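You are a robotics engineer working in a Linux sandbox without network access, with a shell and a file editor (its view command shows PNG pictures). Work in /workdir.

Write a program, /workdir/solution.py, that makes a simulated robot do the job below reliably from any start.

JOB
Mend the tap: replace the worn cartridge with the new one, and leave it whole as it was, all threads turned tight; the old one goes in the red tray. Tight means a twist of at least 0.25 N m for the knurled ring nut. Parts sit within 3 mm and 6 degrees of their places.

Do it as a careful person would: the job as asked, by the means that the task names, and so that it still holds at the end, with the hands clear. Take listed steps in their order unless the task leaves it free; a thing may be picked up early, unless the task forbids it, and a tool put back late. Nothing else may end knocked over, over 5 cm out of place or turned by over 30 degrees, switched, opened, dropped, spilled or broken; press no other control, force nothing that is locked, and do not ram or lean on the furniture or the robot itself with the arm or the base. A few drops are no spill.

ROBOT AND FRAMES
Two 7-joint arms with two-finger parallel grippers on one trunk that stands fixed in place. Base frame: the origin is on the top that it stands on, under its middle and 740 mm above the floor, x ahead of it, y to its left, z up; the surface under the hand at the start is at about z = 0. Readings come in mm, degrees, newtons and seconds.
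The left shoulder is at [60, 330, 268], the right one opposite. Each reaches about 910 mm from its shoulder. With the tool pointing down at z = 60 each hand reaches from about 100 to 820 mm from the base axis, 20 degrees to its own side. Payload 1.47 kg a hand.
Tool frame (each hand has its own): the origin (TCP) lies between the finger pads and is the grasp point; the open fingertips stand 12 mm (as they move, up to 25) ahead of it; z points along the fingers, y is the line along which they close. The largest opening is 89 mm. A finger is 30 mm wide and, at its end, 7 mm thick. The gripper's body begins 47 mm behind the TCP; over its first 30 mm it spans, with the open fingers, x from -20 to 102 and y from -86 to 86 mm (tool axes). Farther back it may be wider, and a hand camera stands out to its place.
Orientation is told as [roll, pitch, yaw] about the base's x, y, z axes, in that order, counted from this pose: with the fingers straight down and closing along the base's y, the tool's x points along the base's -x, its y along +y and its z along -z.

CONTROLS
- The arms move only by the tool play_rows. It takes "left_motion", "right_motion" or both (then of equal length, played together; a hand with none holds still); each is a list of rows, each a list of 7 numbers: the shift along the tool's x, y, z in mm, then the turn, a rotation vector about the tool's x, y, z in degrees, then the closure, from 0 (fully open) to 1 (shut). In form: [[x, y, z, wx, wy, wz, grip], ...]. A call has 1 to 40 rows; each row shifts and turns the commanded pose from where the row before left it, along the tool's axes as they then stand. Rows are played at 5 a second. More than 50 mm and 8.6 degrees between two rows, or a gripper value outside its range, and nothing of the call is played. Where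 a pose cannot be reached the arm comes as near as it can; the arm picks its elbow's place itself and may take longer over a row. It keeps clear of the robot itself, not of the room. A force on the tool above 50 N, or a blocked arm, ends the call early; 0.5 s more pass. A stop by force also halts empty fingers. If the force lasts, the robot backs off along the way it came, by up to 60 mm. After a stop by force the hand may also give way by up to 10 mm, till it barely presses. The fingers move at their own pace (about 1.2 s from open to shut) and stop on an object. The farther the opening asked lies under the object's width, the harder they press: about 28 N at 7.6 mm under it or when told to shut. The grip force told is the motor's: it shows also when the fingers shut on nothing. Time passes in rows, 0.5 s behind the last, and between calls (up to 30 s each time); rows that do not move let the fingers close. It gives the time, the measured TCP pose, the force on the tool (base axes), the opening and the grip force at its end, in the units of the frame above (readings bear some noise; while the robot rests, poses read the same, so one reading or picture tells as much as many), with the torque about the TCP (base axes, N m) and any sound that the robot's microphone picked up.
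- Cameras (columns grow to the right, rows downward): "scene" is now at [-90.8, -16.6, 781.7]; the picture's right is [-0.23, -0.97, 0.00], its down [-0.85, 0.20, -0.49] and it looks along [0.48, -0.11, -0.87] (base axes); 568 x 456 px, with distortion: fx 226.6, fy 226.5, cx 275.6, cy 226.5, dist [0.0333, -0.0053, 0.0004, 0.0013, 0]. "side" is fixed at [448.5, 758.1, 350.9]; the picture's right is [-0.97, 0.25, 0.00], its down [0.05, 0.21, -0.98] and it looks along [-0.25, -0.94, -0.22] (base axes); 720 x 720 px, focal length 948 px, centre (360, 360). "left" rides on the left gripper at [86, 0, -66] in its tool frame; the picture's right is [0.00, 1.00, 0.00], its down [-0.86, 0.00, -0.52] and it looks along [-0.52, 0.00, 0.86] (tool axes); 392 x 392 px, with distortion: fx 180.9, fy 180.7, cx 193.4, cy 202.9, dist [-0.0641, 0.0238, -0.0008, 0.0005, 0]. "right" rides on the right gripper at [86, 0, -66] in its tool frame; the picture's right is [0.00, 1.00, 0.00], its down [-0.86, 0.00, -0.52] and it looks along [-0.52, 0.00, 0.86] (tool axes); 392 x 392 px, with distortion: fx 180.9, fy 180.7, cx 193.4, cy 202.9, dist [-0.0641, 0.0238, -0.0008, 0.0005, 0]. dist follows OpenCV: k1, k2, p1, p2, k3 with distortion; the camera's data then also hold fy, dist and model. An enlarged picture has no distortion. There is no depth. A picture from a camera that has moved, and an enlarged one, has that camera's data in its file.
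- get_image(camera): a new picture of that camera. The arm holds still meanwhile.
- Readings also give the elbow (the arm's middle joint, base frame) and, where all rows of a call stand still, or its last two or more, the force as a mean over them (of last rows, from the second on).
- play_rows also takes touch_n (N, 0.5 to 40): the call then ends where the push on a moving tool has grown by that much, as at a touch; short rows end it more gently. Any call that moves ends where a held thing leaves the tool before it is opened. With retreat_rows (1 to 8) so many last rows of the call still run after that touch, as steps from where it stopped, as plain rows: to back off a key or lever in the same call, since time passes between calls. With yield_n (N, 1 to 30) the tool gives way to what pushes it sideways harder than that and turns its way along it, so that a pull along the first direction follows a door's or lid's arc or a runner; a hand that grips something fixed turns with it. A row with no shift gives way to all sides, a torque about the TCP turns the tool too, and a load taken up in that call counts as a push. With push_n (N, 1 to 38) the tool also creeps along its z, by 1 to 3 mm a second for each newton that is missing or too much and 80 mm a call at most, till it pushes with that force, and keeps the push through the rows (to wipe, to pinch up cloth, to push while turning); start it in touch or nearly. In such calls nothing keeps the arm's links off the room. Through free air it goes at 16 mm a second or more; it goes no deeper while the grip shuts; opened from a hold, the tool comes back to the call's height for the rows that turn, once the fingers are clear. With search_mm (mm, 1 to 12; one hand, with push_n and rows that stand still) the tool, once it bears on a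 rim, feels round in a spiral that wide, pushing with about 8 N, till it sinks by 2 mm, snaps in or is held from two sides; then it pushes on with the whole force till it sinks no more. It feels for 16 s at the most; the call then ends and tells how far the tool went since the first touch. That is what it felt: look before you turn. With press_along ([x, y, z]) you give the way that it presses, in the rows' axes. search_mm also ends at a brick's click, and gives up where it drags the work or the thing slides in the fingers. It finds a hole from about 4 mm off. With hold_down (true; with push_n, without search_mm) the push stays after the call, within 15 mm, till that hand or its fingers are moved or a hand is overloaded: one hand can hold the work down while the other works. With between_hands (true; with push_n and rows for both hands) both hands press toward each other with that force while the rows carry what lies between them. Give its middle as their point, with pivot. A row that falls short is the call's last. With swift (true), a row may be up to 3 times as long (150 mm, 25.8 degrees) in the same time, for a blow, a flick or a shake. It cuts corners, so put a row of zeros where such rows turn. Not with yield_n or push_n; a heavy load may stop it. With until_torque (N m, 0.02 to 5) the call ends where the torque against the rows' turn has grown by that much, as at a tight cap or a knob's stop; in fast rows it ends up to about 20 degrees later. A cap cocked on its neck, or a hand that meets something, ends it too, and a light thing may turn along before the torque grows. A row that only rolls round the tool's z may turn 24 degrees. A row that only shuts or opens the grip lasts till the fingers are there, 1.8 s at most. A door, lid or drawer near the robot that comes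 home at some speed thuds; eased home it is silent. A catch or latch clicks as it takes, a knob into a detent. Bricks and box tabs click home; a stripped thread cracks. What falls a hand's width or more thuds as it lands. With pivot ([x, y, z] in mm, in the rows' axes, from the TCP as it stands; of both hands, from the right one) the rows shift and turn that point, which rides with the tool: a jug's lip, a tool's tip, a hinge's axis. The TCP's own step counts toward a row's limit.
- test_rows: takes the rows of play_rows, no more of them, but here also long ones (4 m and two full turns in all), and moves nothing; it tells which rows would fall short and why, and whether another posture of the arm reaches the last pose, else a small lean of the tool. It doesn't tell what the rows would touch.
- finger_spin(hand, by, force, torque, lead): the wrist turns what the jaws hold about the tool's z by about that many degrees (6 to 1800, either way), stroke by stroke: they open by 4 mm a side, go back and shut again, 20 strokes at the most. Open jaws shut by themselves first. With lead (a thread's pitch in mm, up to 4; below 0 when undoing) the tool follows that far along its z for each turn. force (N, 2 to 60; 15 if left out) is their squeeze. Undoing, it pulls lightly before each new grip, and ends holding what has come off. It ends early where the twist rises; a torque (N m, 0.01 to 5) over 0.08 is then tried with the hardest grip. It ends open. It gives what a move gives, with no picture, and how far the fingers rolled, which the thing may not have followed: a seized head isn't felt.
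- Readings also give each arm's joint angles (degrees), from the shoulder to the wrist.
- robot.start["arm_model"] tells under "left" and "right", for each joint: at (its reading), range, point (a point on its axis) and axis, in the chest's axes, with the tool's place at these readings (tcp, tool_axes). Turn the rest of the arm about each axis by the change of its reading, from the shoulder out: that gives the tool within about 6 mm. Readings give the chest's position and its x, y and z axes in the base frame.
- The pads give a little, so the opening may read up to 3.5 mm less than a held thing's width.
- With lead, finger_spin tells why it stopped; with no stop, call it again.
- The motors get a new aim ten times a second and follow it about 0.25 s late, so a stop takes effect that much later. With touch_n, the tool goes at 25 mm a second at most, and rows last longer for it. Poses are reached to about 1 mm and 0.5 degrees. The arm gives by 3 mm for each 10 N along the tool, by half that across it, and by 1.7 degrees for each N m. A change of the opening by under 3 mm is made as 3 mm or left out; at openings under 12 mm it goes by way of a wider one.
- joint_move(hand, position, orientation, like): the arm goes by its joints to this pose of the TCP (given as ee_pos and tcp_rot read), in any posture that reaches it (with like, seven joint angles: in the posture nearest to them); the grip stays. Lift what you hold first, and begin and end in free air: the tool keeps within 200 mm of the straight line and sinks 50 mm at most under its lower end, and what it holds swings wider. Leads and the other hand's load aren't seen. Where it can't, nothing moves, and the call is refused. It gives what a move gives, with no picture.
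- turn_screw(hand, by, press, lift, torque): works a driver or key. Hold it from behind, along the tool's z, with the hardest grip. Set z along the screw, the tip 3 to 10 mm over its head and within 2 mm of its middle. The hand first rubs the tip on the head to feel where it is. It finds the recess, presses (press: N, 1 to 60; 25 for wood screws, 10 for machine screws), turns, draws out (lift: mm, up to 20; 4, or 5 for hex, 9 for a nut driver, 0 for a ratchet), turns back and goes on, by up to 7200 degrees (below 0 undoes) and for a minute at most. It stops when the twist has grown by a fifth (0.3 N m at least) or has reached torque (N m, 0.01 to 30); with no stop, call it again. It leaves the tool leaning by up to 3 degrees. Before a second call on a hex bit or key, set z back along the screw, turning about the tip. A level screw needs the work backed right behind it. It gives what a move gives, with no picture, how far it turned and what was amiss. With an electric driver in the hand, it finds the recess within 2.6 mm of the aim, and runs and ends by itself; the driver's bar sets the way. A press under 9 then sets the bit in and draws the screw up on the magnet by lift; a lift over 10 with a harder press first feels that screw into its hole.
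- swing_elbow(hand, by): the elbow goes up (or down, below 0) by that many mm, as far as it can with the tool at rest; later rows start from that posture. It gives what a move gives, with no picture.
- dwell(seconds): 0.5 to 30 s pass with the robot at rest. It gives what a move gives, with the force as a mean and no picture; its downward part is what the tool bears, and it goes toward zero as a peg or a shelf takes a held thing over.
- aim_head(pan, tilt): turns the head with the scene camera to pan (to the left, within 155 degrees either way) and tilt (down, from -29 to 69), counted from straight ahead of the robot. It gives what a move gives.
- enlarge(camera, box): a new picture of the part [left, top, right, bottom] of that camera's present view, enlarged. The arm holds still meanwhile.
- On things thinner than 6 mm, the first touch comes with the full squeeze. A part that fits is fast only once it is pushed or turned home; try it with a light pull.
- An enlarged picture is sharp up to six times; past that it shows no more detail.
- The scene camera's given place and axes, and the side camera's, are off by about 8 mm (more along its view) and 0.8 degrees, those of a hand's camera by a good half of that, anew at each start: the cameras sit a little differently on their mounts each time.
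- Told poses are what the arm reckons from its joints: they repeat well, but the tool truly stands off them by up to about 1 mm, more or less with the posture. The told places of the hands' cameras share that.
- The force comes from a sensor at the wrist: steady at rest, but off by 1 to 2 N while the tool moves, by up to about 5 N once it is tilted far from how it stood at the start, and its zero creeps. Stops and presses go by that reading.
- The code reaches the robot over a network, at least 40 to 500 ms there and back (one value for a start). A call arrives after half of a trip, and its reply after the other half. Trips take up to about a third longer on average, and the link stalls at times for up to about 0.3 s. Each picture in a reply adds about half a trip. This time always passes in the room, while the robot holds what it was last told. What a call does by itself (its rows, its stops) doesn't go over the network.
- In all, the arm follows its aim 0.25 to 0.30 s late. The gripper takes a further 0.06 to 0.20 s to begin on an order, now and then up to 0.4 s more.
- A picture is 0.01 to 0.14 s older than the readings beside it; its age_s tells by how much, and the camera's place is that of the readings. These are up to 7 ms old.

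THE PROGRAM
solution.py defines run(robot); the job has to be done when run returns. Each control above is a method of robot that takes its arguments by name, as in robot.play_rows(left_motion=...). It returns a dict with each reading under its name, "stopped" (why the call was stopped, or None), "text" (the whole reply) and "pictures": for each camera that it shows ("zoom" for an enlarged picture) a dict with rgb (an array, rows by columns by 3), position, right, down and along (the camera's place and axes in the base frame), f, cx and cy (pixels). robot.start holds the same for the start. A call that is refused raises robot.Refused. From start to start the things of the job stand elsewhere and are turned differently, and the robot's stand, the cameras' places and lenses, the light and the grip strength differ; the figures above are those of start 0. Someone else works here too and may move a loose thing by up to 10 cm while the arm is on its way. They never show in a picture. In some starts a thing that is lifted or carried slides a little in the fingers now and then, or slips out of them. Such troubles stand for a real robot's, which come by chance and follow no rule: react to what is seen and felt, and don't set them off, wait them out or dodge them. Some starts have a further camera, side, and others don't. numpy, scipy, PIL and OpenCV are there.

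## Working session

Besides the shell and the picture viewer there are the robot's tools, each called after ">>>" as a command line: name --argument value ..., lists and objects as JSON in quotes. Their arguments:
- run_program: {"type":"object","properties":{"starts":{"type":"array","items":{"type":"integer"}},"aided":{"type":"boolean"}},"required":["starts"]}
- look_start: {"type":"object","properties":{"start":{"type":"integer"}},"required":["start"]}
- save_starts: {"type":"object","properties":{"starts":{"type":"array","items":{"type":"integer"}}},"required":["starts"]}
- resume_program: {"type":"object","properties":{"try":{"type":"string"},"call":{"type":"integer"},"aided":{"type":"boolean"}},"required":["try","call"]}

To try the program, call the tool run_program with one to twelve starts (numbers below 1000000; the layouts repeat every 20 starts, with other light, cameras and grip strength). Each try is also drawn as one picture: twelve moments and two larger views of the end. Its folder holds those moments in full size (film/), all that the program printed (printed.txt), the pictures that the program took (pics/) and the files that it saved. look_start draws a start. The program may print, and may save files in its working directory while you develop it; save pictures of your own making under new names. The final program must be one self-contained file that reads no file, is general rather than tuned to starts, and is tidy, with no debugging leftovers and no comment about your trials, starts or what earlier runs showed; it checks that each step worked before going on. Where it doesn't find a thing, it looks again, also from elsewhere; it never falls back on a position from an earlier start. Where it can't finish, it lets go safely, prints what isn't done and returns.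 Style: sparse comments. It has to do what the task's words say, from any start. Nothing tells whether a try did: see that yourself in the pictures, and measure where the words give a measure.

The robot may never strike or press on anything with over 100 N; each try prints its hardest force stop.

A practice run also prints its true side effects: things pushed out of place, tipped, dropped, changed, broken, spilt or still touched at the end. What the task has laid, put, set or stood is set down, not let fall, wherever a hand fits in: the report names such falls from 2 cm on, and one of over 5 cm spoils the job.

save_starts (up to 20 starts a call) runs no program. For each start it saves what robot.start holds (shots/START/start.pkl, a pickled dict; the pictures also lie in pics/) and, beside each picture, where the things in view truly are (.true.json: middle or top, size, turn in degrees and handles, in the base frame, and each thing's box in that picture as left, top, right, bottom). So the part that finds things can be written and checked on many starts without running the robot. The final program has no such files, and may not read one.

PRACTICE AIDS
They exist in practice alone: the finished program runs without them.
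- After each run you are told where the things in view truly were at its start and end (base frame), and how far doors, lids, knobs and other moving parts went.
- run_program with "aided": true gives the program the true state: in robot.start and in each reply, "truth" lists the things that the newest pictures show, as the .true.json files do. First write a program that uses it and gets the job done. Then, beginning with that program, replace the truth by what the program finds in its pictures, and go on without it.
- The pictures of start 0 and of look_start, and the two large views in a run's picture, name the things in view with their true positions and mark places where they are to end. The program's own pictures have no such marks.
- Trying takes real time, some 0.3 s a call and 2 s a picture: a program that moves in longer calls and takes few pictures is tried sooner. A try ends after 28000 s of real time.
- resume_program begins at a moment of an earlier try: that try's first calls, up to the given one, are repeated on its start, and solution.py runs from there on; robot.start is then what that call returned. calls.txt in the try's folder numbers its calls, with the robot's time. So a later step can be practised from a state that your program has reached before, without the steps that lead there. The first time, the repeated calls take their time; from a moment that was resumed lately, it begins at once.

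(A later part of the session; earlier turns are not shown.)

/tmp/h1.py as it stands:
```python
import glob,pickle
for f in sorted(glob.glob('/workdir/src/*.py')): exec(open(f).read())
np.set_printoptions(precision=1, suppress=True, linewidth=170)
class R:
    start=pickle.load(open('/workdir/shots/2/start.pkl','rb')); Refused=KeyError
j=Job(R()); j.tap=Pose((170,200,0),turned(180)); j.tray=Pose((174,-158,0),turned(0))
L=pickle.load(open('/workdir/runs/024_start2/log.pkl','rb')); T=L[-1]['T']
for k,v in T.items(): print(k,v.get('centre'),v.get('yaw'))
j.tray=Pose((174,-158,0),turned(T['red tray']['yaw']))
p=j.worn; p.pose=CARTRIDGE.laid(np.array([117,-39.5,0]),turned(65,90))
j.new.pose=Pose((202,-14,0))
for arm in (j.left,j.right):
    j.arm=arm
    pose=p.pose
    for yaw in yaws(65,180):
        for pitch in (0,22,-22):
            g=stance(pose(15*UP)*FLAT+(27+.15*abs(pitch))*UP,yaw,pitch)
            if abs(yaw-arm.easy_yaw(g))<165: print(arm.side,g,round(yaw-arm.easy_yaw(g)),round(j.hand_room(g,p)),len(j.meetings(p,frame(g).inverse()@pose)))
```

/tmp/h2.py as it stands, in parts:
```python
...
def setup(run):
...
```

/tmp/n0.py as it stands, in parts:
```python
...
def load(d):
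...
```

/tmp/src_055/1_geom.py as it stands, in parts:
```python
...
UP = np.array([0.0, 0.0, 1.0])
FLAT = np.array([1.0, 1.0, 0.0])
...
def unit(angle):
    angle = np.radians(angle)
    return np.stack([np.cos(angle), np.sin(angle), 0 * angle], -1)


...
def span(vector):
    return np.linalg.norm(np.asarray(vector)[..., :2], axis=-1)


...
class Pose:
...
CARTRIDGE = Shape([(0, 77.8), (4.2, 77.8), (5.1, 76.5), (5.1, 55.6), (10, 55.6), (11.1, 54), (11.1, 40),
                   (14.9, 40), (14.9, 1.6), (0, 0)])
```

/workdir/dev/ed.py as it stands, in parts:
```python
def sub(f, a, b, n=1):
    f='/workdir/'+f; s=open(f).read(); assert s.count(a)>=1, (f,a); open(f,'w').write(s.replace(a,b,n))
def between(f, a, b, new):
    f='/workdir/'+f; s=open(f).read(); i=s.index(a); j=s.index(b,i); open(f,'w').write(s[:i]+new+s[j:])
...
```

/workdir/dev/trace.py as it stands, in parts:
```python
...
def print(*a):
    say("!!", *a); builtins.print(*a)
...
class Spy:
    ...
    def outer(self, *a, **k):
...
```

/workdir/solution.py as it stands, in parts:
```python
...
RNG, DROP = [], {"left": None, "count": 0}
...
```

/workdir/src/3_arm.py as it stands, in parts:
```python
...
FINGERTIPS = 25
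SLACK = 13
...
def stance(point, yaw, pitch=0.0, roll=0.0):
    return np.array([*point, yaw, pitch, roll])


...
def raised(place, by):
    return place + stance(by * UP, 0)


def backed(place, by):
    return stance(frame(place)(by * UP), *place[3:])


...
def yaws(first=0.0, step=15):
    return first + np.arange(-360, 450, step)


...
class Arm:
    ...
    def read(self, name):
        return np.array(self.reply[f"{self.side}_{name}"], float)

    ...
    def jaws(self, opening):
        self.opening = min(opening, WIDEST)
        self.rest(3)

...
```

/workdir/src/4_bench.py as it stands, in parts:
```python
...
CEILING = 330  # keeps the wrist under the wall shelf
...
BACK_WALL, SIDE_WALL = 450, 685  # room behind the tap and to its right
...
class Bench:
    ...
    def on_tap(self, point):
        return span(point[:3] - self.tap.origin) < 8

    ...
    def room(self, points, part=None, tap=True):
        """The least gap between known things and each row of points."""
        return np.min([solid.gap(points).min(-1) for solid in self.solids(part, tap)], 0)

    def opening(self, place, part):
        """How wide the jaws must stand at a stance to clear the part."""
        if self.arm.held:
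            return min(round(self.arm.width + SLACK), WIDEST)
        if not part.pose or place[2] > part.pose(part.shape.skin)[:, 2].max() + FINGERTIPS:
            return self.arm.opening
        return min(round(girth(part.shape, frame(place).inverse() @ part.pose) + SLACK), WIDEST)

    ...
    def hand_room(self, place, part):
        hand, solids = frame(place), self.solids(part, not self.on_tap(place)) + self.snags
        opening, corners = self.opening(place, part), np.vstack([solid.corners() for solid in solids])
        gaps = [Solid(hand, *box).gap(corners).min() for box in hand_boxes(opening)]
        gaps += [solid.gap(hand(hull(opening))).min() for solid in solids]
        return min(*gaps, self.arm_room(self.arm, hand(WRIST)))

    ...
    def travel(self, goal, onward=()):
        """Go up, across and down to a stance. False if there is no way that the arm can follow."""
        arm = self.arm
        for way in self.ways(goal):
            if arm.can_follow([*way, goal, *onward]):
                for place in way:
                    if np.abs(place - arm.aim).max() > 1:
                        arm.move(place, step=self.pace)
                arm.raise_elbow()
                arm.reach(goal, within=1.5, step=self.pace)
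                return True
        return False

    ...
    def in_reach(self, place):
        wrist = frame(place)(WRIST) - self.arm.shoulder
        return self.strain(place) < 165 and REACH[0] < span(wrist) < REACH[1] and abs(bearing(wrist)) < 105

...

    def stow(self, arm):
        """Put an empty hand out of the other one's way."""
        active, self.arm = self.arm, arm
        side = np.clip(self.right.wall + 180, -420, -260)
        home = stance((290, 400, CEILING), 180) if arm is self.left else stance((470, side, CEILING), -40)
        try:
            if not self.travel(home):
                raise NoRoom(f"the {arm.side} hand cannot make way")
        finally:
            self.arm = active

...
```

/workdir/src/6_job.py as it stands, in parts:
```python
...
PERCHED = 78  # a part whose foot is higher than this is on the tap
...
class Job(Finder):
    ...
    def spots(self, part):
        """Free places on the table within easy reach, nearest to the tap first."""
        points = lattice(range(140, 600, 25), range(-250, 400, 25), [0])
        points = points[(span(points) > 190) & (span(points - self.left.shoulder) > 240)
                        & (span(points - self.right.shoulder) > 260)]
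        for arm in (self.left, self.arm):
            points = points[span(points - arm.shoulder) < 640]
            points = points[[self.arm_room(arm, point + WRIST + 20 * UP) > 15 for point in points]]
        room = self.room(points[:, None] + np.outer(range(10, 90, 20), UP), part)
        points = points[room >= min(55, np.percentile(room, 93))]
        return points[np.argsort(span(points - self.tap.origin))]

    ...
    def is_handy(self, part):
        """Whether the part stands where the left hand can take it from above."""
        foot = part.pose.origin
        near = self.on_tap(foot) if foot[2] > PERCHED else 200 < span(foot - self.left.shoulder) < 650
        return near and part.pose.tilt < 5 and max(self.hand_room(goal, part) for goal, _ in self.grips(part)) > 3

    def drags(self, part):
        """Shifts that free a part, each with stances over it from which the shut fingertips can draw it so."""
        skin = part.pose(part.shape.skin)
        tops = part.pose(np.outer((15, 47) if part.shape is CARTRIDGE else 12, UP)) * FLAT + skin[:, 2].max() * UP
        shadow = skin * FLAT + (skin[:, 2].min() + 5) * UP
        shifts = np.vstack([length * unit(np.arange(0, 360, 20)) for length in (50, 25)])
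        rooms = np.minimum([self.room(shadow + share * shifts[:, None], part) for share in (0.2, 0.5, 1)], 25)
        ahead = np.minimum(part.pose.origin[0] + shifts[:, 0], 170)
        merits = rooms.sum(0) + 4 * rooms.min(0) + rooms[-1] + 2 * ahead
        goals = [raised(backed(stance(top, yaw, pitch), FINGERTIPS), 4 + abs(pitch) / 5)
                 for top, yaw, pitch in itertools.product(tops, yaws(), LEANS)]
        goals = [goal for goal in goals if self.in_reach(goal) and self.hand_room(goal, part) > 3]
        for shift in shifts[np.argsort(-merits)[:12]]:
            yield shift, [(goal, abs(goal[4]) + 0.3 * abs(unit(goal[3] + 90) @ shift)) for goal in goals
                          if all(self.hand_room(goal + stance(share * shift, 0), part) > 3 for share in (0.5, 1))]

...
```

```bash
cd /workdir && grep -n "DROP" runs/056_start242/log.txt | cut -c1-200; n=$(grep -v "test_rows\|^  File\|^    [~^]\|play_rows R\|swing_elbow R" runs/056_start242/log.txt | grep -n "DROP" | head -1 | cut -d: -f1); W=300 ./lg 056_start242 $n 40
```

```text
71:#### DROP new cartridge transfer:new/mount:new/approach #226 t=376 at l [200.9 -14.2 122.6 207.1   0.    0. ] F=[-0.2 -0.1 -0.2] w=0.0
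#### DROP new cartridge transfer:new/mount:new/approach #226 t=376 at l [200.9 -14.2 122.6 207.1   0.    0. ] F=[-0.2 -0.1 -0.2] w=0.0
    approach RAISED Mishap('the held thing left the tool') #226 t=376 at l [200.9 -14.2 122.6 207.1   0.    0. ] F=[-0.2 -0.1 -0.2] w=0.0 []
!! new cartridge: the held thing left the tool
      release new cartridge #228 t=381 at l [200.9 -14.2 122.5 207.1   0.    0. ] F=[-0.4 -0.1 -0.2] w=60.5 
      stow  right [ 470.3 -305.   330.   -40.     0.     0.1] q [  18.6  -13.7  -13.3  114.1   -3.2   79.1 -133.7] left [200.9 -13.5 204.8 207.1   0.    0.1] q [ 24.2 -23.1  40.2 138.2  16.9  60.9  80.7] right [ 470.3 -305.   330.   -40.     0.     0.1] q [  18.6  -13.7  -13.3  114.1   -3.2   79.1 -
    free_hands  #231 t=383 at l [200.9 -13.5 204.8 207.1   0.    0.1] F=[-0.3 -0.1 -0.1] w=60.5 
      approach new cartridge [200.7 -14.4 200.  120.    0.    0. ] strain 8 room 101 q [ 38.8 -19.3  27.1 139.1  10.1  58.5  -0.8] 
        approach new cartridge [210.6   0.4 200.   30.    0.    0. ] strain -85 room 96 q [ 51.6 -19.6  12.9 141.    5.1  58.1 -88.8] 
      identify new cartridge at [210.6   0.4   0. ] [[0.23, 0.26]] -> 0.00  
      approach new cartridge [208. -52. 200. 120.   0.   0.] strain 9 room 112 q [ 40.3 -10.8  27.3 132.1   5.7  57.6   4. ] 
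        approach new cartridge [200. -64. 200.  30.   0.   0.] strain -80 room 109 q [ 48.1  -8.6  21.5 130.6   3.7  57.3 -82.7] 
      identify new cartridge at [200. -64.   0.] [[0.22, 0.26]] -> 0.00  [26s]
      approach new cartridge [208.  40. 200. 120.   0.   0.] strain 3 room 107 q [ 35.7 -29.7  25.  147.   14.   60.9  -9.3] 
        approach new cartridge [206.   50.8 200.   30.    0.    0. ] strain -88 room 91 q [ 53.7 -29.6   8.  149.    4.7  60.3 -91.7] 
      identify new cartridge at [206.   50.8   0. ] [[0.24, 0.33]] -> 0.00  [17s]
      approach new cartridge [132.  28. 200.  90.   0.   0.] strain -13 room 45 q [ 57.2 -31.7  17.8 149.5  10.7  61.6 -22.9] 
        approach new cartridge [114.8  32.2 200.  180.    0.    0. ] strain 80 room 50 q [ 55.1 -34.7  22.4 150.6  14.1  62.7  67.2] 
      identify new cartridge at [114.8  32.2   0. ] [[0.55, 0.61]] -> 0.51 (array([87.7, 43.1, 16.8]), 87, -29) TILTED [86.0, 42.0, 14.0] 90 yaw 62.0 z [-8.0, 36.0] 
    search new cartridge {'name': 'new cartridge', 'centre': [86.0, 42.0, 14.0], 'size': [30.0, 33.0, 78.0], 'yaw': 62.0, 'tilt': 90, 'foot_top_z': [-8.0, 36.0]} [87s]
        approach RAISED NoRoom('the hand has no room') #269 t=443 at l [114.4  32.8 199.6 180.    0.    0. ] F=[-0.2  0.2 -0.1] w=60.5 []
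      stow  left [290.6 400.4 329.6 180.    0.    0. ] q [-11.2 -47.3  -3.6 138.3  -2.6  88.9 -13.6] left [290.6 400.4 329.6 180.    0.    0. ] q [-11.2 -47.3  -3.6 138.3  -2.6  88.9 -13.6] right [ 470.3 -305.   330.   -40.     0.     0.1] q [  18.6  -13.7  -13.3  114.1   -3.2   79.1 -133.7] w 0.0 
        approach RAISED NoRoom('the hand has no room') #274 t=384 at r [ 470.3 -305.   330.   -40.     0.     0.1] F=[ 0.2 -0.1  0.1] w=0.0 []
      stow  right [ 470.3 -305.   330.   -40.     0.     0.1] q [  18.6  -13.7  -13.3  114.1   -3.2   79.1 -133.6] left [290.6 400.4 329.6 180.    0.    0. ] q [-11.2 -47.3  -3.6 138.3  -2.6  88.9 -13.6] right [ 470.3 -305.   330.   -40.     0.     0.1] q [  18.6  -13.7  -13.3  114.1   -3.2   79.1 -
        approach new cartridge [69.2 63.6 63.3 75.  22.   0. ] strain -17 room 10 q [ 121.1 -102.5  -70.3  181.   -76.4   81.    16.9] 
      drag new cartridge #296 t=493 at l [123.4 102.8  86.3  74.7  22.1   0. ] F=[-0.4  0.4 -0.4] w=0.0 [30s]
    retrieve new cartridge #296 t=493 at l [123.4 102.8  86.3  74.7  22.1   0. ] F=[-0.4  0.4 -0.4] w=0.0 [47s]
      move_joints  left [210.9 -50.6 299.9 111.7   0.1  -0.1] q [ 55.7 -13.9  11.4 119.4   2.8  74.2  -2.4] elbow [ 40. 341. 565.] 
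      stow  right [ 470.3 -305.   330.   -40.    -0.1    0.1] q [  18.6  -13.7  -13.3  114.1   -3.2   79.1 -133.7] left [210.9 -50.6 299.9 111.7   0.1  -0.1] q [ 55.7 -13.9  11.4 119.4   2.8  74.2  -2.4] right [ 470.3 -305.   330.   -40.    -0.1    0.1] q [  18.6  -13.7  -13.3  114.1   -3.2   79.1 -
    free_hands  #306 t=512 at l [210.9 -50.6 299.9 111.7   0.1  -0.1] F=[-0.3  0.1 -0.4] w=0.0 
      approach new cartridge [134.7  60.2 200.  120.    0.    0. ] strain 15 room 72 q [ 57.5 -38.9  15.3 154.2  10.7  64.1   4.7] 
        approach new cartridge [126.5  57.5 200.  210.    0.    0. ] strain 106 room 64 q [ 65.3 -37.8   9.9 154.    6.6  63.5 100.1] 
      identify new cartridge at [126.5  57.5   0. ] [[0.52, 0.6]] -> 0.53 (array([102.4,  33.6,  15.9]), 93, -27) TILTED [102.0, 33.0, 16.0] 90 yaw -116.0 z [-4.0, 36.0] [23s]
    search new cartridge {'name': 'new cartridge', 'centre': [102.0, 33.0, 16.0], 'size': [30.0, 33.0, 78.0], 'yaw': -116.0, 'tilt': 90, 'foot_top_z': [-4.0, 36.0]} [27s]
        approach new cartridge [126.5  21.3  30.3 153.  -22.    0. ] strain 51 room 15 q [ 76.    0.2  -9.5 141.5  16.6  56.7  28.2] 
      grasp new cartridge #327 t=547 at l [126.7  21.5  30.2 153.1 -21.9   0. ] F=[-0.3  0.5  0.1] w=21.6 [17s]
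    retrieve new cartridge #328 t=550 at l [143.4  12.7  76.4 153.1 -21.8   0. ] F=[-0.3  0.2 -0.7] w=21.6 [20s]
        approach new cartridge [ 388.6 -202.    30.     3.8  -19.4    0. ] strain -118 room 28 q [ 66.4  29.8  -0.6  98.2 -23.9  47.8 -94.9] 
        release new cartridge #339 t=573 at l [ 388.7 -202.9   33.2    3.8  -19.    -0.3] F=[-0.3  0.2 -0.1] w=34.4 
      stow  right [ 470.3 -305.   330.   -40.     0.     0.1] q [  18.6  -13.7  -13.3  114.1   -3.2   79.1 -133.7] left [ 368.9 -203.4  204.5    3.8  -19.    -0.3] q [  64.8   24.2    1.    91.9  -21.2   58.6 -100.3] right [ 470.3 -305.   330.   -40.     0.     0.1] q [  18.6  -13.7  -13.3  114.1   
    free_hands  #343 t=576 at l [ 368.9 -203.4  204.5    3.8  -19.    -0.3] F=[-0.4  0.3 -0.2] w=34.4 [25s]
```

```bash
cd /workdir && ./mk && grep -c "DROP\|open(" solution.py; wc -l solution.py
```

```text
0
1509 solution.py
```

>>> run_program --starts '[300]'

```text
start 300: the program ran to its end; ended at 783 s after 479 calls; force stops 0; side effects: none; picture: runs/057_start300/film.png
truly, at the start (base frame, mm): new cartridge middle [206.0, 86.0, 39.0], turned -69.0 degrees; chrome dome middle [320.0, 50.0, 122.0], turned -90.0 degrees; mixer lever middle [286.0, 50.0, 158.0], turned -90.0 degrees; worn cartridge middle [318.0, 50.0, 121.0], turned -90.0 degrees; scrap top [225.0, -128.0, 4.0], turned 38.0 degrees; leaflet middle [570.0, 41.0, 133.0], turned -90.0 degrees; red tray middle [225.0, -128.0, 13.0], turned 38.0 degrees
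truly, at the end (base frame, mm): new cartridge middle [319.0, 50.0, 121.0], turned -90.0 degrees; chrome dome middle [320.0, 50.0, 122.0], turned -90.0 degrees; mixer lever middle [286.0, 50.0, 158.0], turned -89.0 degrees; worn cartridge middle [226.0, -132.0, 43.0], turned -116.0 degrees; scrap top [225.0, -128.0, 4.0], turned 38.0 degrees; red tray middle [225.0, -128.0, 13.0], turned 38.0 degrees; leaflet middle [570.0, 41.0, 133.0], turned -90.0 degrees
ring nut: it is not where it was
```

```bash
cd /workdir; W=330 ./lg 056_start188 57 8; tail -1 runs/056_start188/log.txt | cut -c1-300
```

```text
      release lever #217 t=316 at r [240.2  50.  322.    4.4  -0.4  -0.1] F=[-0.3 -0.2 -0.2] w=60.8 
      stow RAISED NoRoom('the right hand cannot make way') #217 t=316 at r [240.2  50.  322.    4.4  -0.4  -0.1] F=[-0.3 -0.2 -0.2] w=60.8 []
!! lever: the right hand cannot make way
      stow RAISED NoRoom('the right hand cannot make way') #221 t=321 at r [240.2  50.  322.    4.4  -0.4  -0.1] F=[-0.5 -0.5 -0.1] w=60.8 []
!! lever: the right hand cannot make way
      stow RAISED NoRoom('the right hand cannot make way') #225 t=327 at r [240.2  50.1 322.    4.4  -0.4  -0.1] F=[-0.4 -0.2  0. ] w=60.8 []
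!! lever: the right hand cannot make way
      stow RAISED NoRoom('the right hand cannot make way') #229 t=333 at r [240.2  50.  322.    4.4  -0.4  -0.1] F=[-0.5 -0.1  0.1] w=60.8 []
elbow gaps [91, 91, 94, 100, 82, 69, 66, 72, 76, 88, 97, 73, 74, 74, 74, 82, 132, 104, 104, 104, 104, 104, 104, 104]
```

```bash
cd /workdir && n=$(grep -v "test_rows\|^  File\|^    [~^]\|play_rows R\|swing_elbow R" runs/056_start242/log.txt | grep -n "DROP" | head -1 | cut -d: -f1); W=330 ./lg 056_start242 $((n+40)) 26; grep "test_rows" runs/056_start242/log.txt | tail -4 | cut -c1-400
```

```text
      approach new cartridge [ 215.  -201.2  200.    90.     0.     0. ] strain -16 room 85 q [ 76.8  17.2  -3.5  99.7   1.2  63.2 -17.1] 
        approach new cartridge [316.1 -29.8 200.   30.    0.    0. ] strain -95 room 73 q [ 62.   -3.3  -7.2 125.4  -0.7  58.2 -94.7] 
      identify new cartridge at [ 416.1 -203.     0. ] [[0.51, 0.65]] -> 0.55 (array([ 414.7, -204.8,   15. ]), 91, -176) TILTED [415.0, -202.0, 17.0] 90 yaw 95.0 z [-2.0, 35.0] [22s]
    search new cartridge {'name': 'new cartridge', 'centre': [415.0, -202.0, 17.0], 'size': [30.0, 33.0, 78.0], 'yaw': 95.0, 'tilt': 90, 'foot_top_z': [-2.0, 35.0]} [32s]
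        approach new cartridge [ 438.5 -203.    33.   184.2   40.     0. ] strain 59 room 54 q [ 89.6  39.7 -27.2  99.9 -36.7  37.3 102.2] [19s]
      grasp new cartridge #363 t=626 at l [ 438.3 -202.9   33.4  184.    40.1   -0.1] F=[-0.6  0.1  0. ] w=30.0 [30s]
        stow RAISED NoRoom('the left hand cannot make way') #397 t=692 at r [ 289.6 -100.5  329.  -180.   -15.1  -90.2] F=[ 2.1 -1.  -2.3] w=22.1 []
!! new cartridge: the left hand cannot make way
        approach new cartridge [ 415.  -175.    65.4 -246.4    0.     0. ] strain -90 room 50 q [  9.4 -10.4  13.9 140.6   3.5  49.4  87.4] [59s]
        release new cartridge #418 t=748 at r [ 415.4 -174.8   67.1 -246.6   -0.2   -0.2] F=[-0.4  0.7  0.3] w=34.4 
        sight new cartridge [0.7] [ 416.1 -175.9   -1.5] -66.6 err [-0.9  0.2 -1.5] 161.4deg 
      stow  right [ 470.2 -305.1  329.6  -39.9    0.2   -0.4] q [  25.7  -13.8  -19.4  113.7   -4.8   79.7 -132.4] left [241.6  17.  338.7 -51.8   6.2  82.5] q [ 126.9   10.   -34.3  115.7  -53.2  116.1 -142.7] right [ 470.2 -305.1  329.6  -39.9    0.2   -0.4] q [  25.7  -13.8  -19.4  113.7   -4.8   79.7 -132.4] w 34.4 
    free_hands  #432 t=689 at l [241.6  17.  338.7 -51.8   6.2  82.5] F=[-0.3  0.  -0.3] w=49.1 [87s]
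      approach new cartridge [ 215.5 -174.7  200.    90.     0.     0. ] strain -17 room 93 q [103.1  14.6 -33.1 106.3   8.6  61.7 -23.4] [66s]
        approach new cartridge [321.5  -4.7 200.   30.    0.    0. ] strain -98 room 57 q [ 95.6  -9.2 -42.1 129.1  -7.4  57.6 -92.1] [38s]
      identify new cartridge at [ 421.5 -177.9    0. ] [[0.62, 0.7]] -> 0.58 (array([ 416.6, -178. ,   39.3]), 1, -164) err [ 0.1 -1.7  0.4] -141.4deg [46s]
    search new cartridge {'name': 'new cartridge', 'centre': [416.0, -175.0, 39.0], 'size': [30.0, 33.0, 78.0], 'yaw': -138.0, 'tilt': 0, 'foot_top_z': [0.0, 78.0]} [114s]
  recover new cartridge #442 t=833 at l [322.8  -5.  200.4  30.1  -0.2  -0.3] F=[-0.5 -0.2 -0.4] w=49.1 [201s]
      approach new cartridge [ 374.1 -103.4  170.4  120.     0.     0. ] strain -6 room 67 q [ 92.4  20.5 -42.8 106.5  16.1  59.3 -17.2] 
      sight new cartridge [0.87] [ 417.1 -176.6    0.4] -9.4 err [ 0.1 -0.5  0.4] -141.4deg 
    find_lug new cartridge err [ 0.1 -0.5  0.4] -0.4deg 
      approach RAISED NoRoom('the hand has no room') #448 t=843 at l [ 373.7 -103.8  170.8  119.9   -0.1    0.1] F=[-0.3 -0.1 -0.3] w=49.1 []
!! new cartridge: the hand has no room
      stow  right [ 470.2 -305.   329.5  -39.8    0.2   -0.4] q [  25.7  -13.8  -19.4  113.7   -4.8   79.7 -132.4] left [ 373.7 -103.6  205.5  119.9   -0.1    0.1] q [ 92.5  17.9 -43.2 103.4  13.6  64.  -15.5] right [ 470.2 -305.   329.5  -39.8    0.2   -0.4] q [  25.7  -13.8  -19.4  113.7   -4.8   79.7 -132.4] w 34.4 
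    free_hands  #452 t=876 at l [ 373.7 -103.6  205.5  119.9   -0.1    0.1] F=[-0.3  0.2 -0.4] w=43.3 [18s]
      approach new cartridge [ 216.6 -176.7  200.    90.     0.     0. ] strain -17 room 93 q [103.4  15.3 -33.7 105.4   9.4  62.1 -23.5] [38s]
   #285 test_rows ['left hand would fall short: row 10, 11, 12 (row 10: joint 2, 4 at its end (1 is at the shoulder); short by 6.0 mm and 0.0 degrees;']
   #286 test_rows ['left hand would fall short: row 9, 10, 11 (row 9: joint 2, 4 at its end (1 is at the shoulder); short by 6.0 mm and 0.0 degrees; a']
   #287 test_rows ['left hand would fall short: row 10, 11, 12 (row 10: joint 2, 4 at its end (1 is at the shoulder); short by 5.0 mm and 0.0 degrees;']
   #365 test_rows ["left hand would fall short: row 13 (row 13: the arm would meet the robot's body; short by 0.0 mm and 21.0 degrees; another posture"]
```

```bash
cd /workdir && n=$(grep -v "test_rows\|^  File\|^    [~^]\|play_rows R\|swing_elbow R" runs/056_start253/log.txt | grep -n "DROP" | head -1 | cut -d: -f1); W=260 ./lg 056_start253 $n 24 | grep -v "stow"; grep "test_rows" runs/056_start253/log.txt | tail -3 | cut -c1-400
```

```text
#### DROP dome transfer:dome/park:dome/approach #86 t=133 at l [321.5  -6.3 201.1 130.4  -0.2   0.1] F=[-0.2  0.4  0. ] w=0.0
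    approach RAISED Mishap('the held thing left the tool') #86 t=133 at l [321.5  -6.3 201.1 130.4  -0.2   0.1] F=[-0.2  0.4  0. ] w=0.0 []
!! dome: the held thing left the tool
      release dome #88 t=138 at l [321.6  -6.3 201.  130.4  -0.2   0.1] F=[-0.2  0.3 -0.3] w=69.9 
    free_hands  #91 t=139 at l [321.9  -6.2 205.2 130.4  -0.2   0.1] F=[-0.4  0.3 -0.5] w=69.9 
      approach dome [321.7  -7.3 200.   60.    0.    0. ] strain -68 room 69 q [ 39.9  -6.3  12.2 128.6   1.3  57.6 -68.8] 
        approach dome [329.    7.4 200.  150.    0.    0. ] strain 20 room 78 q [ 33.1  -7.9  16.6 130.    2.7  57.7  18.2] 
      identify dome at [329.    7.4   0.3] [[0.29, 0.45]] -> 0.00  [22s]
      approach dome [344. -44. 200. 120.   0.   0.] strain -7 room 101 q [ 35.    1.7  17.9 119.8  -0.8  58.7  -6.6] 
        approach dome [360.2 -31.8 200.  210.    0.    0. ] strain 80 room 70 q [ 34.6   1.8  16.  119.8  -0.8  58.5  81. ] 
      identify dome at [360.2 -31.8   0. ] [[0.23, 0.24]] -> 0.07  [19s]
      approach dome [400.  76. 200. 150.   0.   0.] strain 7 room 31 q [ 28.9  -7.    7.7 129.4   1.1  57.3   6.1] 
        approach dome [401.2  64.9 200.   60.    0.    0. ] strain -82 room 42 q [ 33.1  -5.4   4.7 127.7   0.3  57.6 -82.2] 
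      identify dome at [401.2  64.9   0. ] [[0.19, 0.3]] -> 0.00  [17s]
      approach dome [296.  16. 200. 120.   0.   0.] strain -7 room 69 q [ 40.1 -13.2  12.5 135.5   3.1  57.3  -9.2] 
        approach dome [288.6  26.9 200.  210.    0.    0. ] strain 83 room 26 q [ 28.9 -16.9  22.9 137.7   7.4  58.1  76.8] 
      identify dome at [288.6  26.9   6.8] [[0.51, 0.44]] -> 0.01  [15s]
      approach dome [336.  44. 200. 120.   0.   0.] strain -14 room 63 q [ 35.7 -12.3  10.  134.7   2.5  57.2 -15.7] 
        approach dome [324.9  57.5 200.  240.    0.    0. ] strain 106 room 23 q [ 21.1 -16.9  23.5 137.8   7.7  57.9  99.5] 
      identify dome at [324.9  57.5   7.8] [[0.4, 0.54]] -> 0.01  [24s]
      approach dome [252.  20. 200. 120.   0.   0.] strain -2 room 44 q [ 44.4 -19.   13.2 140.5   4.9  58.   -5.5] 
        approach dome [240.9  33.  200.   30.    0.    0. ] strain -91 room 42 q [ 57.7 -22.    1.2 143.5   0.3  58.3 -91.5] 
      identify dome at [240.9  33.    8.4] [[0.28, 0.45]] -> 0.00  [19s]
```

```bash
cd /workdir && grep -n "search dome\|retrieve\|RAISED\|drag" runs/056_start253/log.txt | cut -c1-220 | head -10; grep "test_rows" runs/056_start253/log.txt | cut -c1-170| tail -4; grep -n "lay_out\|calibrate" runs/056_start188/log.txt runs/056_start242/log.txt | cut -c1-250; grep "test_rows" runs/056_start188/log.txt | tail -3 | cut -c1-200; grep -n "identify" runs/056_start253/log.txt | tail -2 | cut -c1-250
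```

```text
32:    approach RAISED Mishap('the held thing left the tool') #86 t=133 at l [321.5  -6.3 201.1 130.4  -0.2   0.1] F=[-0.2  0.4  0. ] w=0.0 []
91:    search dome {'name': 'chrome dome', 'centre': [77.0, 34.0, 17.0], 'size': [51.0, 51.0, 33.0], 'yaw': -70.0, 'tilt': 0, 'foot_top_z': [0.0, 33.0]} [549s]
92:        approach RAISED NoRoom('the hand has no room') #267 t=500 at l [190.  202.2 199.8 150.2  -0.1  -0.2] F=[-0.5  0.1 -0.5] w=69.9 []
94:        approach RAISED NoRoom('the hand has no room') #273 t=140 at r [ 470.1 -404.5  330.   -40.1    0.     0.2] F=[ 0.  -0.1 -0.2] w=0.0 []
96:        approach RAISED NoRoom('the hand has no room') #276 t=519 at l [290.  400.7 329.1 179.9   0.2   0.2] F=[-0.4  0.5 -0.5] w=0.0 []
97:        approach RAISED NoRoom('the hand has no room') #276 t=519 at l [290.  400.7 329.1 179.9   0.2   0.2] F=[-0.4  0.5 -0.5] w=0.0 []
98:        approach RAISED NoRoom('the hand has no room') #276 t=519 at l [290.  400.7 329.1 179.9   0.2   0.2] F=[-0.4  0.5 -0.5] w=0.0 []
99:        approach RAISED NoRoom('the hand has no room') #276 t=519 at l [290.  400.7 329.1 179.9   0.2   0.2] F=[-0.4  0.5 -0.5] w=0.0 []
100:        approach RAISED NoRoom('the hand has no room') #276 t=519 at l [290.  400.7 329.1 179.9   0.2   0.2] F=[-0.4  0.5 -0.5] w=0.0 []
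101:        approach RAISED NoRoom('the hand has no room') #276 t=519 at l [290.  400.7 329.1 179.9   0.2   0.2] F=[-0.4  0.5 -0.5] w=0.0 []
runs/056_start188/log.txt:1:  lay_out  views 3 tap (array([270., 240.,   0.]), 180) [  0. -10.] tray [358.  56.   0.] [1. 1.] leaflet [406.  399.5   0. ] new [176. 104.   0.] [ 11. -12.] 
runs/056_start188/log.txt:9:  calibrate  error [ 0.5  0.6 -1.4 -0.3 -0.6 -0.4] tap [270.4 250.1   0. ] -179.6 [0.4 0.1] [30s]
runs/056_start188/log.txt:11:  lay_out  views 3 tap (array([270.4, 250.1,   0. ]), -180) [0.4 0.1] tray [358.7  54.7   0. ] [ 1.7 -0.3] leaflet [406.  397.5   0. ] new [172. 108.   0.] [ 7. -8.] 
runs/056_start242/log.txt:1:  lay_out  views 3 tap (array([174., 192.,   0.]), 180) [ 4. -8.] tray [ 170.3 -157.1    0. ] [-2.7 -2.1] leaflet [310. 238.   0.] new [192. -16.   0.] [-10.  -1.] 
runs/056_start242/log.txt:9:  calibrate  error [ 4.3  2.2 -0.2 -0.3  0.1 -0. ] tap [170.3 199.9   0. ] 178.9 [ 0.3 -0.1] [31s]
runs/056_start242/log.txt:11:  lay_out  views 3 tap (array([170.3, 199.9,   0. ]), 179) [ 0.3 -0.1] tray [ 170.7 -157.3    0. ] [-2.3 -2.3] leaflet [310. 238.   0.] new [196.  -8.   0.] [-6.  7.] 
380:      identify dome at [ 137.3 -320.4    0. ] [[0.34, 0.39]] -> 0.00  
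383:      identify dome at [ 126.6 -373.2    0. ] [[0.3, 0.32]] -> 0.00  
```

View /workdir/runs/056_start242/film.png

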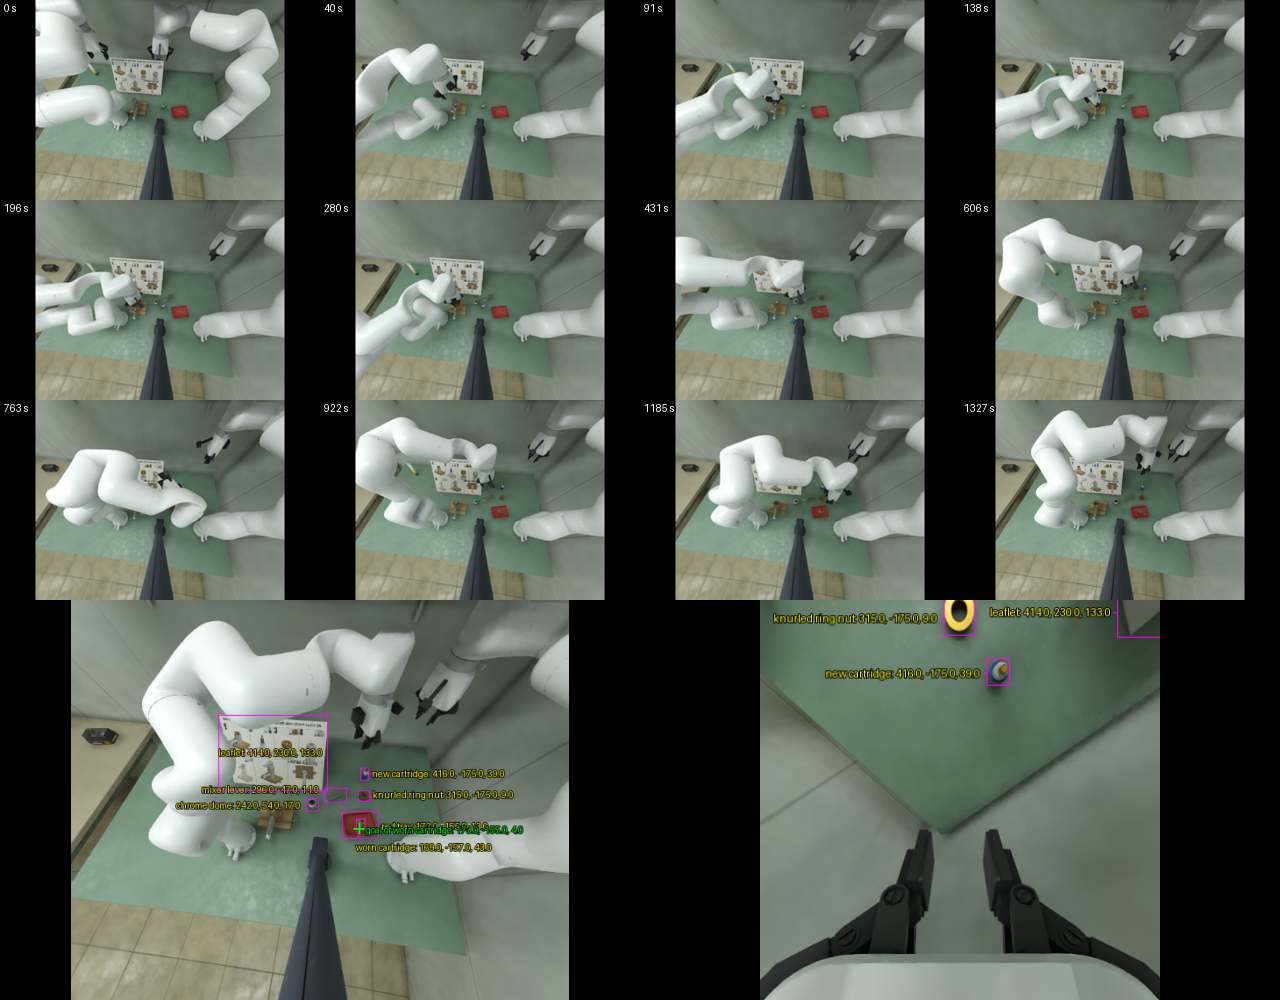

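```bash
cd /workdir && cat /tmp/m2.py | head -50; grep -n "lay_out\|calibrate" runs/056_start253/log.txt | cut -c1-220
```

```text
import sys
exec(open('/tmp/h2.py').read())
def put(arm,st,elbow,w):
    arm.aim=np.array(st,float); arm.reply={**arm.reply,f'{arm.side}_ee_pos':st[:3],f'{arm.side}_tcp_rot':[st[5],st[4],wrap(st[3])],f'{arm.side}_elbow':elbow,f'{arm.side}_gripper_width':w}
cases=[(j.nut,turned(0,90),90,8.9,18),(j.nut,turned(0,90),0,8.9,44),(j.nut,turned(0,180),0,8.9,44),(j.dome,turned(0,180),0,16,51),(j.dome,turned(0,90),90,16,33),(j.worn,turned(0,90),0,15,30),(j.worn,turned(0,90),180,15,30),(j.worn,turned(0,90),0,30,30)]
for run in sys.argv[1:]:
  setup(run); j.right.wall=j.tap.origin[1]-SIDE_WALL; print(run,j.tap.origin,j.leaflet.pose.origin)
  for giver,taker in ((j.left,j.right),(j.right,j.left)):
    out=[]
    for p,axes,yaw,h,w in cases:
        old=p.pose; pose=p.shape.laid(np.array([300.,0,0]),axes); pt=pose(h*UP)+8*UP; pt[2]=max(pt[2],27)
        j.arm=giver; giver.held=p; taker.held=None; giver.hold=frame(stance(pt,yaw)).inverse()@pose
        r=''
        for give,take,grip in j.meetings(p,giver.hold)[:8]:
            j.arm=giver
            put(giver,give,[200,giver.sign*350,560],w)
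            if j.hand_room(backed(give,40),p)<=20: r+='r'; continue
            home=stance((470,np.clip(j.tap.origin[1]-SIDE_WALL+180,-420,-260),330),-40) if taker is j.right else stance((290,400,330),180)
            put(taker,home,[150,taker.sign*330,560],0); taker.opening=p.opening; j.arm=taker
            ready=stance(backed(take,320)[:3]+(80,0,0),take[3]); a=len(list(j.ways(ready))); put(taker,ready,[150,taker.sign*330,560],0); r+=str(min(9,a,len(list(j.ways(backed(take,90))))))
        out.append(r); giver.held=None
    print('  ',giver.side,out)
1:  lay_out  views 3 tap (array([270., 100.,   0.]), 180) [0. 0.] tray [ 188. -114.    0.] [ 0. -3.] leaflet [390.1 219.    0. ] new [336. -12.   0.] [-10.   0.] 
9:  calibrate  error [-2.3  0.8  2.3  0.1 -0.1 -0.1] tap [270.7  99.7   0. ] -179.3 [ 0.7 -0.3] [30s]
11:  lay_out  views 3 tap (array([270.7,  99.7,   0. ]), -179) [ 0.7 -0.3] tray [ 190. -116.    0.] [ 2. -5.] leaflet [390.1 217.    0. ] new [336. -16.   0.] [-10.  -4.] 
```

```bash
cd /workdir && python3 - <<'E'
from PIL import Image
import glob
fs=sorted(glob.glob('runs/056_start253/film/*')); print(fs[-4:])
import pickle,numpy as np
L=pickle.load(open('runs/056_start253/log.pkl','rb'))
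c=[x for x in L if 255<=x['n']<=268]; print([(x['n'],x['kind']) for x in c])
ims=[np.array(Image.fromarray(x['pic']['rgb']).resize((500,500))) for x in c[-3:]]
Image.fromarray(np.hstack(ims)).save('/tmp/a.png')
E
```

```text
['runs/056_start253/film/08_698s.png', 'runs/056_start253/film/09_863s.png', 'runs/056_start253/film/10_1021s.png', 'runs/056_start253/film/11_1153s.png']
[(257, 'enlarge'), (262, 'get_image'), (263, 'enlarge'), (267, 'enlarge')]
```

View /tmp/a.png

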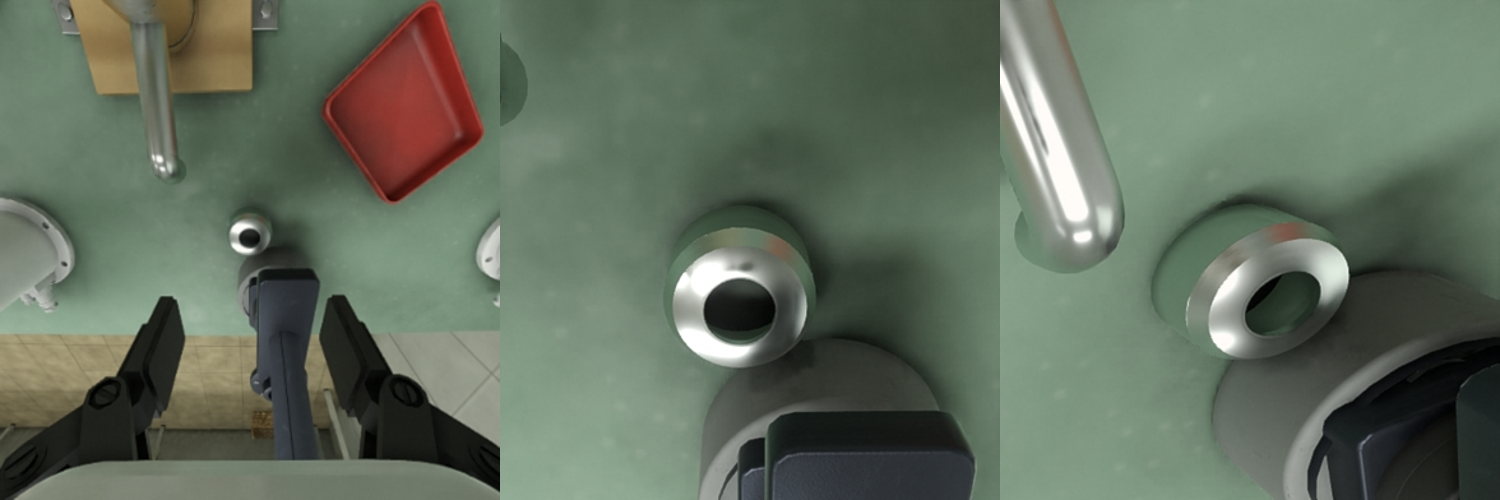

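```bash
cat /tmp/h2.py
```

```text
exec(open('/tmp/h1.py').read().split("L=pickle")[0])
def setup(run):
    L=pickle.load(open(f'/workdir/runs/{run}/log.pkl','rb')); T=L[-1]['T']
    j.tap=Pose(L[-1]['tap'][0],turned(L[-1]['tap'][1])); t=T['red tray']; j.tray=Pose(np.array(t['centre'])*FLAT,turned(t['yaw']))
    import re
    txt=open(f'/workdir/runs/{run}/log.txt').read()
    lf=np.array(re.findall(r'leaflet \[(.*?)\]',txt)[-1].split(),float); j.leaflet=Solid(Pose(lf,turned(T['leaflet']['yaw']+90,27)),(0,-225,-100),(200,225,305))
    for p,n in zip(j.parts,('mixer lever','chrome dome','knurled ring nut','worn cartridge','new cartridge')):
        t=T.get(n); p.pose=None
        if t and t['tilt']<5:
            off={"mixer lever": 33.5, "new cartridge": 1.5, "worn cartridge": 1.5}.get(n, 0)
            p.pose=Pose(np.array([*t['centre'][:2],t['foot_top_z'][0]])-off*unit(t['yaw']-90),turned(t['yaw']-90))
    return L
def table(p,grips):
    for arm in (j.left,j.right):
        j.arm=arm; rows=[]
        for g,c in grips(p):
            st=g[3]-arm.easy_yaw(g); w=frame(g)(WRIST)-arm.shoulder
            if abs(st)<165: rows.append((round(j.hand_room(g,p),1),g,round(st),round(span(w)),round(bearing(w)),c))
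        for r in sorted(rows,key=lambda r:-r[0])[:6]: print(arm.side,*r)
```

```bash
cd /workdir && cat /tmp/h1.py | head -20; cat > /tmp/d1.py <<'E'
exec(open('/tmp/h2.py').read())
import time
setup('056_start253'); p=j.dome; p.pose=Pose((77,34,0)); 
for arm in (j.left,j.right):
    j.arm=arm; arm.opening=0; arm.held=None
    for off in (0,15):
        best=[]
        for ang in ([0] if not off else range(0,360,45)):
            top=np.array([77,34,33.])+off*unit(ang)
            for yaw in yaws():
                for pitch in (0,22,-22,40,-40):
                    g=raised(backed(stance(top,yaw,pitch),FINGERTIPS),4+abs(pitch)/5)
                    if j.in_reach(g): best.append((round(j.hand_room(g,p),1),ang,yaw,pitch,j.opening(g,p)))
        print(arm.side,off,sorted(best,reverse=True)[:5])
E
time python3 /tmp/d1.py 2>&1 | sed 's/np.float64//g' | cut -c1-260
```

```text
import glob,pickle
for f in sorted(glob.glob('/workdir/src/*.py')): exec(open(f).read())
np.set_printoptions(precision=1, suppress=True, linewidth=170)
class R:
    start=pickle.load(open('/workdir/shots/2/start.pkl','rb')); Refused=KeyError
j=Job(R()); j.tap=Pose((170,200,0),turned(180)); j.tray=Pose((174,-158,0),turned(0))
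L=pickle.load(open('/workdir/runs/024_start2/log.pkl','rb')); T=L[-1]['T']
for k,v in T.items(): print(k,v.get('centre'),v.get('yaw'))
j.tray=Pose((174,-158,0),turned(T['red tray']['yaw']))
p=j.worn; p.pose=CARTRIDGE.laid(np.array([117,-39.5,0]),turned(65,90))
j.new.pose=Pose((202,-14,0))
for arm in (j.left,j.right):
    j.arm=arm
    pose=p.pose
    for yaw in yaws(65,180):
        for pitch in (0,22,-22):
            g=stance(pose(15*UP)*FLAT+(27+.15*abs(pitch))*UP,yaw,pitch)
            if abs(yaw-arm.easy_yaw(g))<165: print(arm.side,g,round(yaw-arm.easy_yaw(g)),round(j.hand_room(g,p)),len(j.meetings(p,frame(g).inverse()@pose)))
left 0 [((-2.2), 0, (45.0), 40, 0), ((-3.4), 0, (240.0), -40, 0), ((-3.4), 0, (60.0), 40, 0), ((-4.1), 0, (45.0), 22, 0), ((-5.5), 0, (165.0), -40, 0)]
left 15 [((8.4), 45, (45.0), 40, 0), ((7.5), 90, (90.0), 22, 0), ((7.0), 90, (255.0), -22, 0), ((7.0), 90, (75.0), 22, 0), ((6.6), 90, (15.0), 40, 0)]
right 0 [((-2.2), 0, (45.0), 40, 0), ((-3.4), 0, (60.0), 40, 0), ((-3.4), 0, (-120.0), -40, 0), ((-4.1), 0, (45.0), 22, 0), ((-4.5), 0, (-105.0), -40, 0)]
right 15 [((8.4), 45, (45.0), 40, 0), ((7.5), 90, (-90.0), -22, 0), ((7.0), 90, (-105.0), -22, 0), ((6.6), 90, (15.0), 40, 0), ((6.6), 45, (60.0), 40, 0)]
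real	0m5.366s
user	0m5.254s
sys	0m0.129s
```

```bash
cd /workdir && cp -r src /tmp/src_057 && python3 - <<'E'
exec(open('/workdir/dev/ed.py').read())
between(B,'    def stow(self, arm):','        try:\n            if not self.travel(home)','''    def home(self, arm):
        if arm is self.left:
            return stance((290, 400, CEILING), 180)
        return stance((470, np.clip(arm.wall + 180, -420, -260), CEILING), -180)

    def suits_left(self, points):
        """Whether the left hand can come down on points, clear of its shoulder and of the other hand's home."""
        reach = span(points - self.left.shoulder)
        return (reach > 200) & (reach < 650) & (span(points - self.home(self.right)[:3]) > 160)

    def stow(self, arm):
        """Put an empty hand out of the other one's way."""
        active, self.arm = self.arm, arm
''')
sub(B,'if not self.travel(home):','if not self.travel(self.home(arm)):')
sub(J,'''        near = self.on_tap(foot) if foot[2] > PERCHED else 200 < span(foot - self.left.shoulder) < 650
''','''        near = self.on_tap(foot) if foot[2] > PERCHED else self.suits_left(foot)
''')
sub(J,'''        points = points[(span(points) > 190) & (span(points - self.left.shoulder) > 240)
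                        & (span(points - self.right.shoulder) > 260)]
''','''        points = points[(span(points) > 190) & (span(points - self.left.shoulder) > 240)
                        & (span(points - self.right.shoulder) > 260) & self.suits_left(points)]
''')
sub(J,'''        arm = self.arm
        part.pose = arm.hand @ arm.hold
        arm.jaws(arm.width + SLACK if arm.width > 3 else part.opening)
''','''        arm, lost = self.arm, self.arm.width < 3
        pose = arm.hand @ arm.hold
        part.pose = Pose(pose.origin * FLAT, pose.axes) if lost else pose
        arm.jaws(part.opening if lost else arm.width + SLACK)
''')
sub(J,'''        shadow = skin * FLAT''','''        if part.shape is not CARTRIDGE and abs(part.pose.axes[2, 2]) > 0.95:
            rim = tops + 15 * unit(np.arange(0, 360, 30))
            tops = np.vstack([tops, rim[self.room(rim[:, None] + np.outer((0, 30), UP), part).argmax()]])
        shadow = skin * FLAT''')
E
sed -i 's/home=stance((470,np.clip(j.tap.origin\[1\]-SIDE_WALL+180,-420,-260),330),-40) if taker is j.right else stance((290,400,330),180)/home=j.home(taker)/' /tmp/m2.py
awk 'length>120' src/*.py; python3 /tmp/m2.py 045_start168 045_start162 2>&1| grep -v "^[a-z]" | tail -20 | cut -c1-160
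cat > /tmp/d2.py <<'E'
exec(open('/tmp/h2.py').read())
import time
setup('056_start253'); p=j.dome; p.pose=Pose((77,34,0)); j.arm=j.left; j.left.opening=0
t=time.time()
for s,o in j.drags(p): print(s,len(o),round(time.time()-t))
for run in ('045_start168','045_start162','056_start190'):
    setup(run); j.right.wall=j.tap.origin[1]-SIDE_WALL; j.arm=j.left; print(run,len(j.spots(j.new)),j.spots(j.new)[:3].tolist())
E
python3 /tmp/d2.py | grep -v "^[a-z]"; sed -n '/def home/,/def use/p' src/4_bench.py
```

```text
045_start168 [270.4 249.7   0. ] [406.  395.5   0. ]
   left ['44', '', '66666663', '66666366', '442', '66666666', '44244444', '']
   right ['86', '', '98899984', '98899984', '663', '99999999', 'r8368888', '']
045_start162 [169.3 200.2   0. ] [310.  233.5   0. ]
   left ['r4', '', '66666663', '66666366', 'r4r', '66666666', 'r4244444', '']
   right ['8r', '', '98899984', '98899984', 'r6r', '9999r999', 'rrr68888', '']
[50.  0.  0.] 8 1
[47.  17.1  0. ] 3 1
[ 47.  -17.1   0. ] 7 1
[38.3 32.1  0. ] 4 1
[ 38.3 -32.1   0. ] 3 1
[25.  43.3  0. ] 9 1
[25.  0.  0.] 10 1
[23.5  8.6  0. ] 8 1
[23.5 -8.6  0. ] 7 1
[19.2 16.1  0. ] 9 1
[ 25.  -43.3   0. ] 0 1
[ 8.7 49.2  0. ] 12 1
045_start168 60 [[340.0, 375.0, 0.0], [190.0, 125.0, 0.0], [215.0, 100.0, 0.0]]
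045_start162 35 [[240.0, 75.0, 0.0], [190.0, 50.0, 0.0], [215.0, 50.0, 0.0]]
056_start190 70 [[340.0, 200.0, 0.0], [340.0, 225.0, 0.0], [340.0, 175.0, 0.0]]
    def home(self, arm):
        if arm is self.left:
            return stance((290, 400, CEILING), 180)
        return stance((470, np.clip(arm.wall + 180, -420, -260), CEILING), -180)

    def suits_left(self, points):
        """Whether the left hand can come down on points, clear of its shoulder and of the other hand's home."""
        reach = span(points - self.left.shoulder)
        return (reach > 200) & (reach < 650) & (span(points - self.home(self.right)[:3]) > 160)

    def stow(self, arm):
        """Put an empty hand out of the other one's way."""
        active, self.arm = self.arm, arm
        try:
            if not self.travel(self.home(arm)):
                raise NoRoom(f"the {arm.side} hand cannot make way")
        finally:
            self.arm = active

    def use(self, arm):
```

```bash
cd /workdir && ./mk dev/trace.py dev/drop.py
```

```text
(no output)
```

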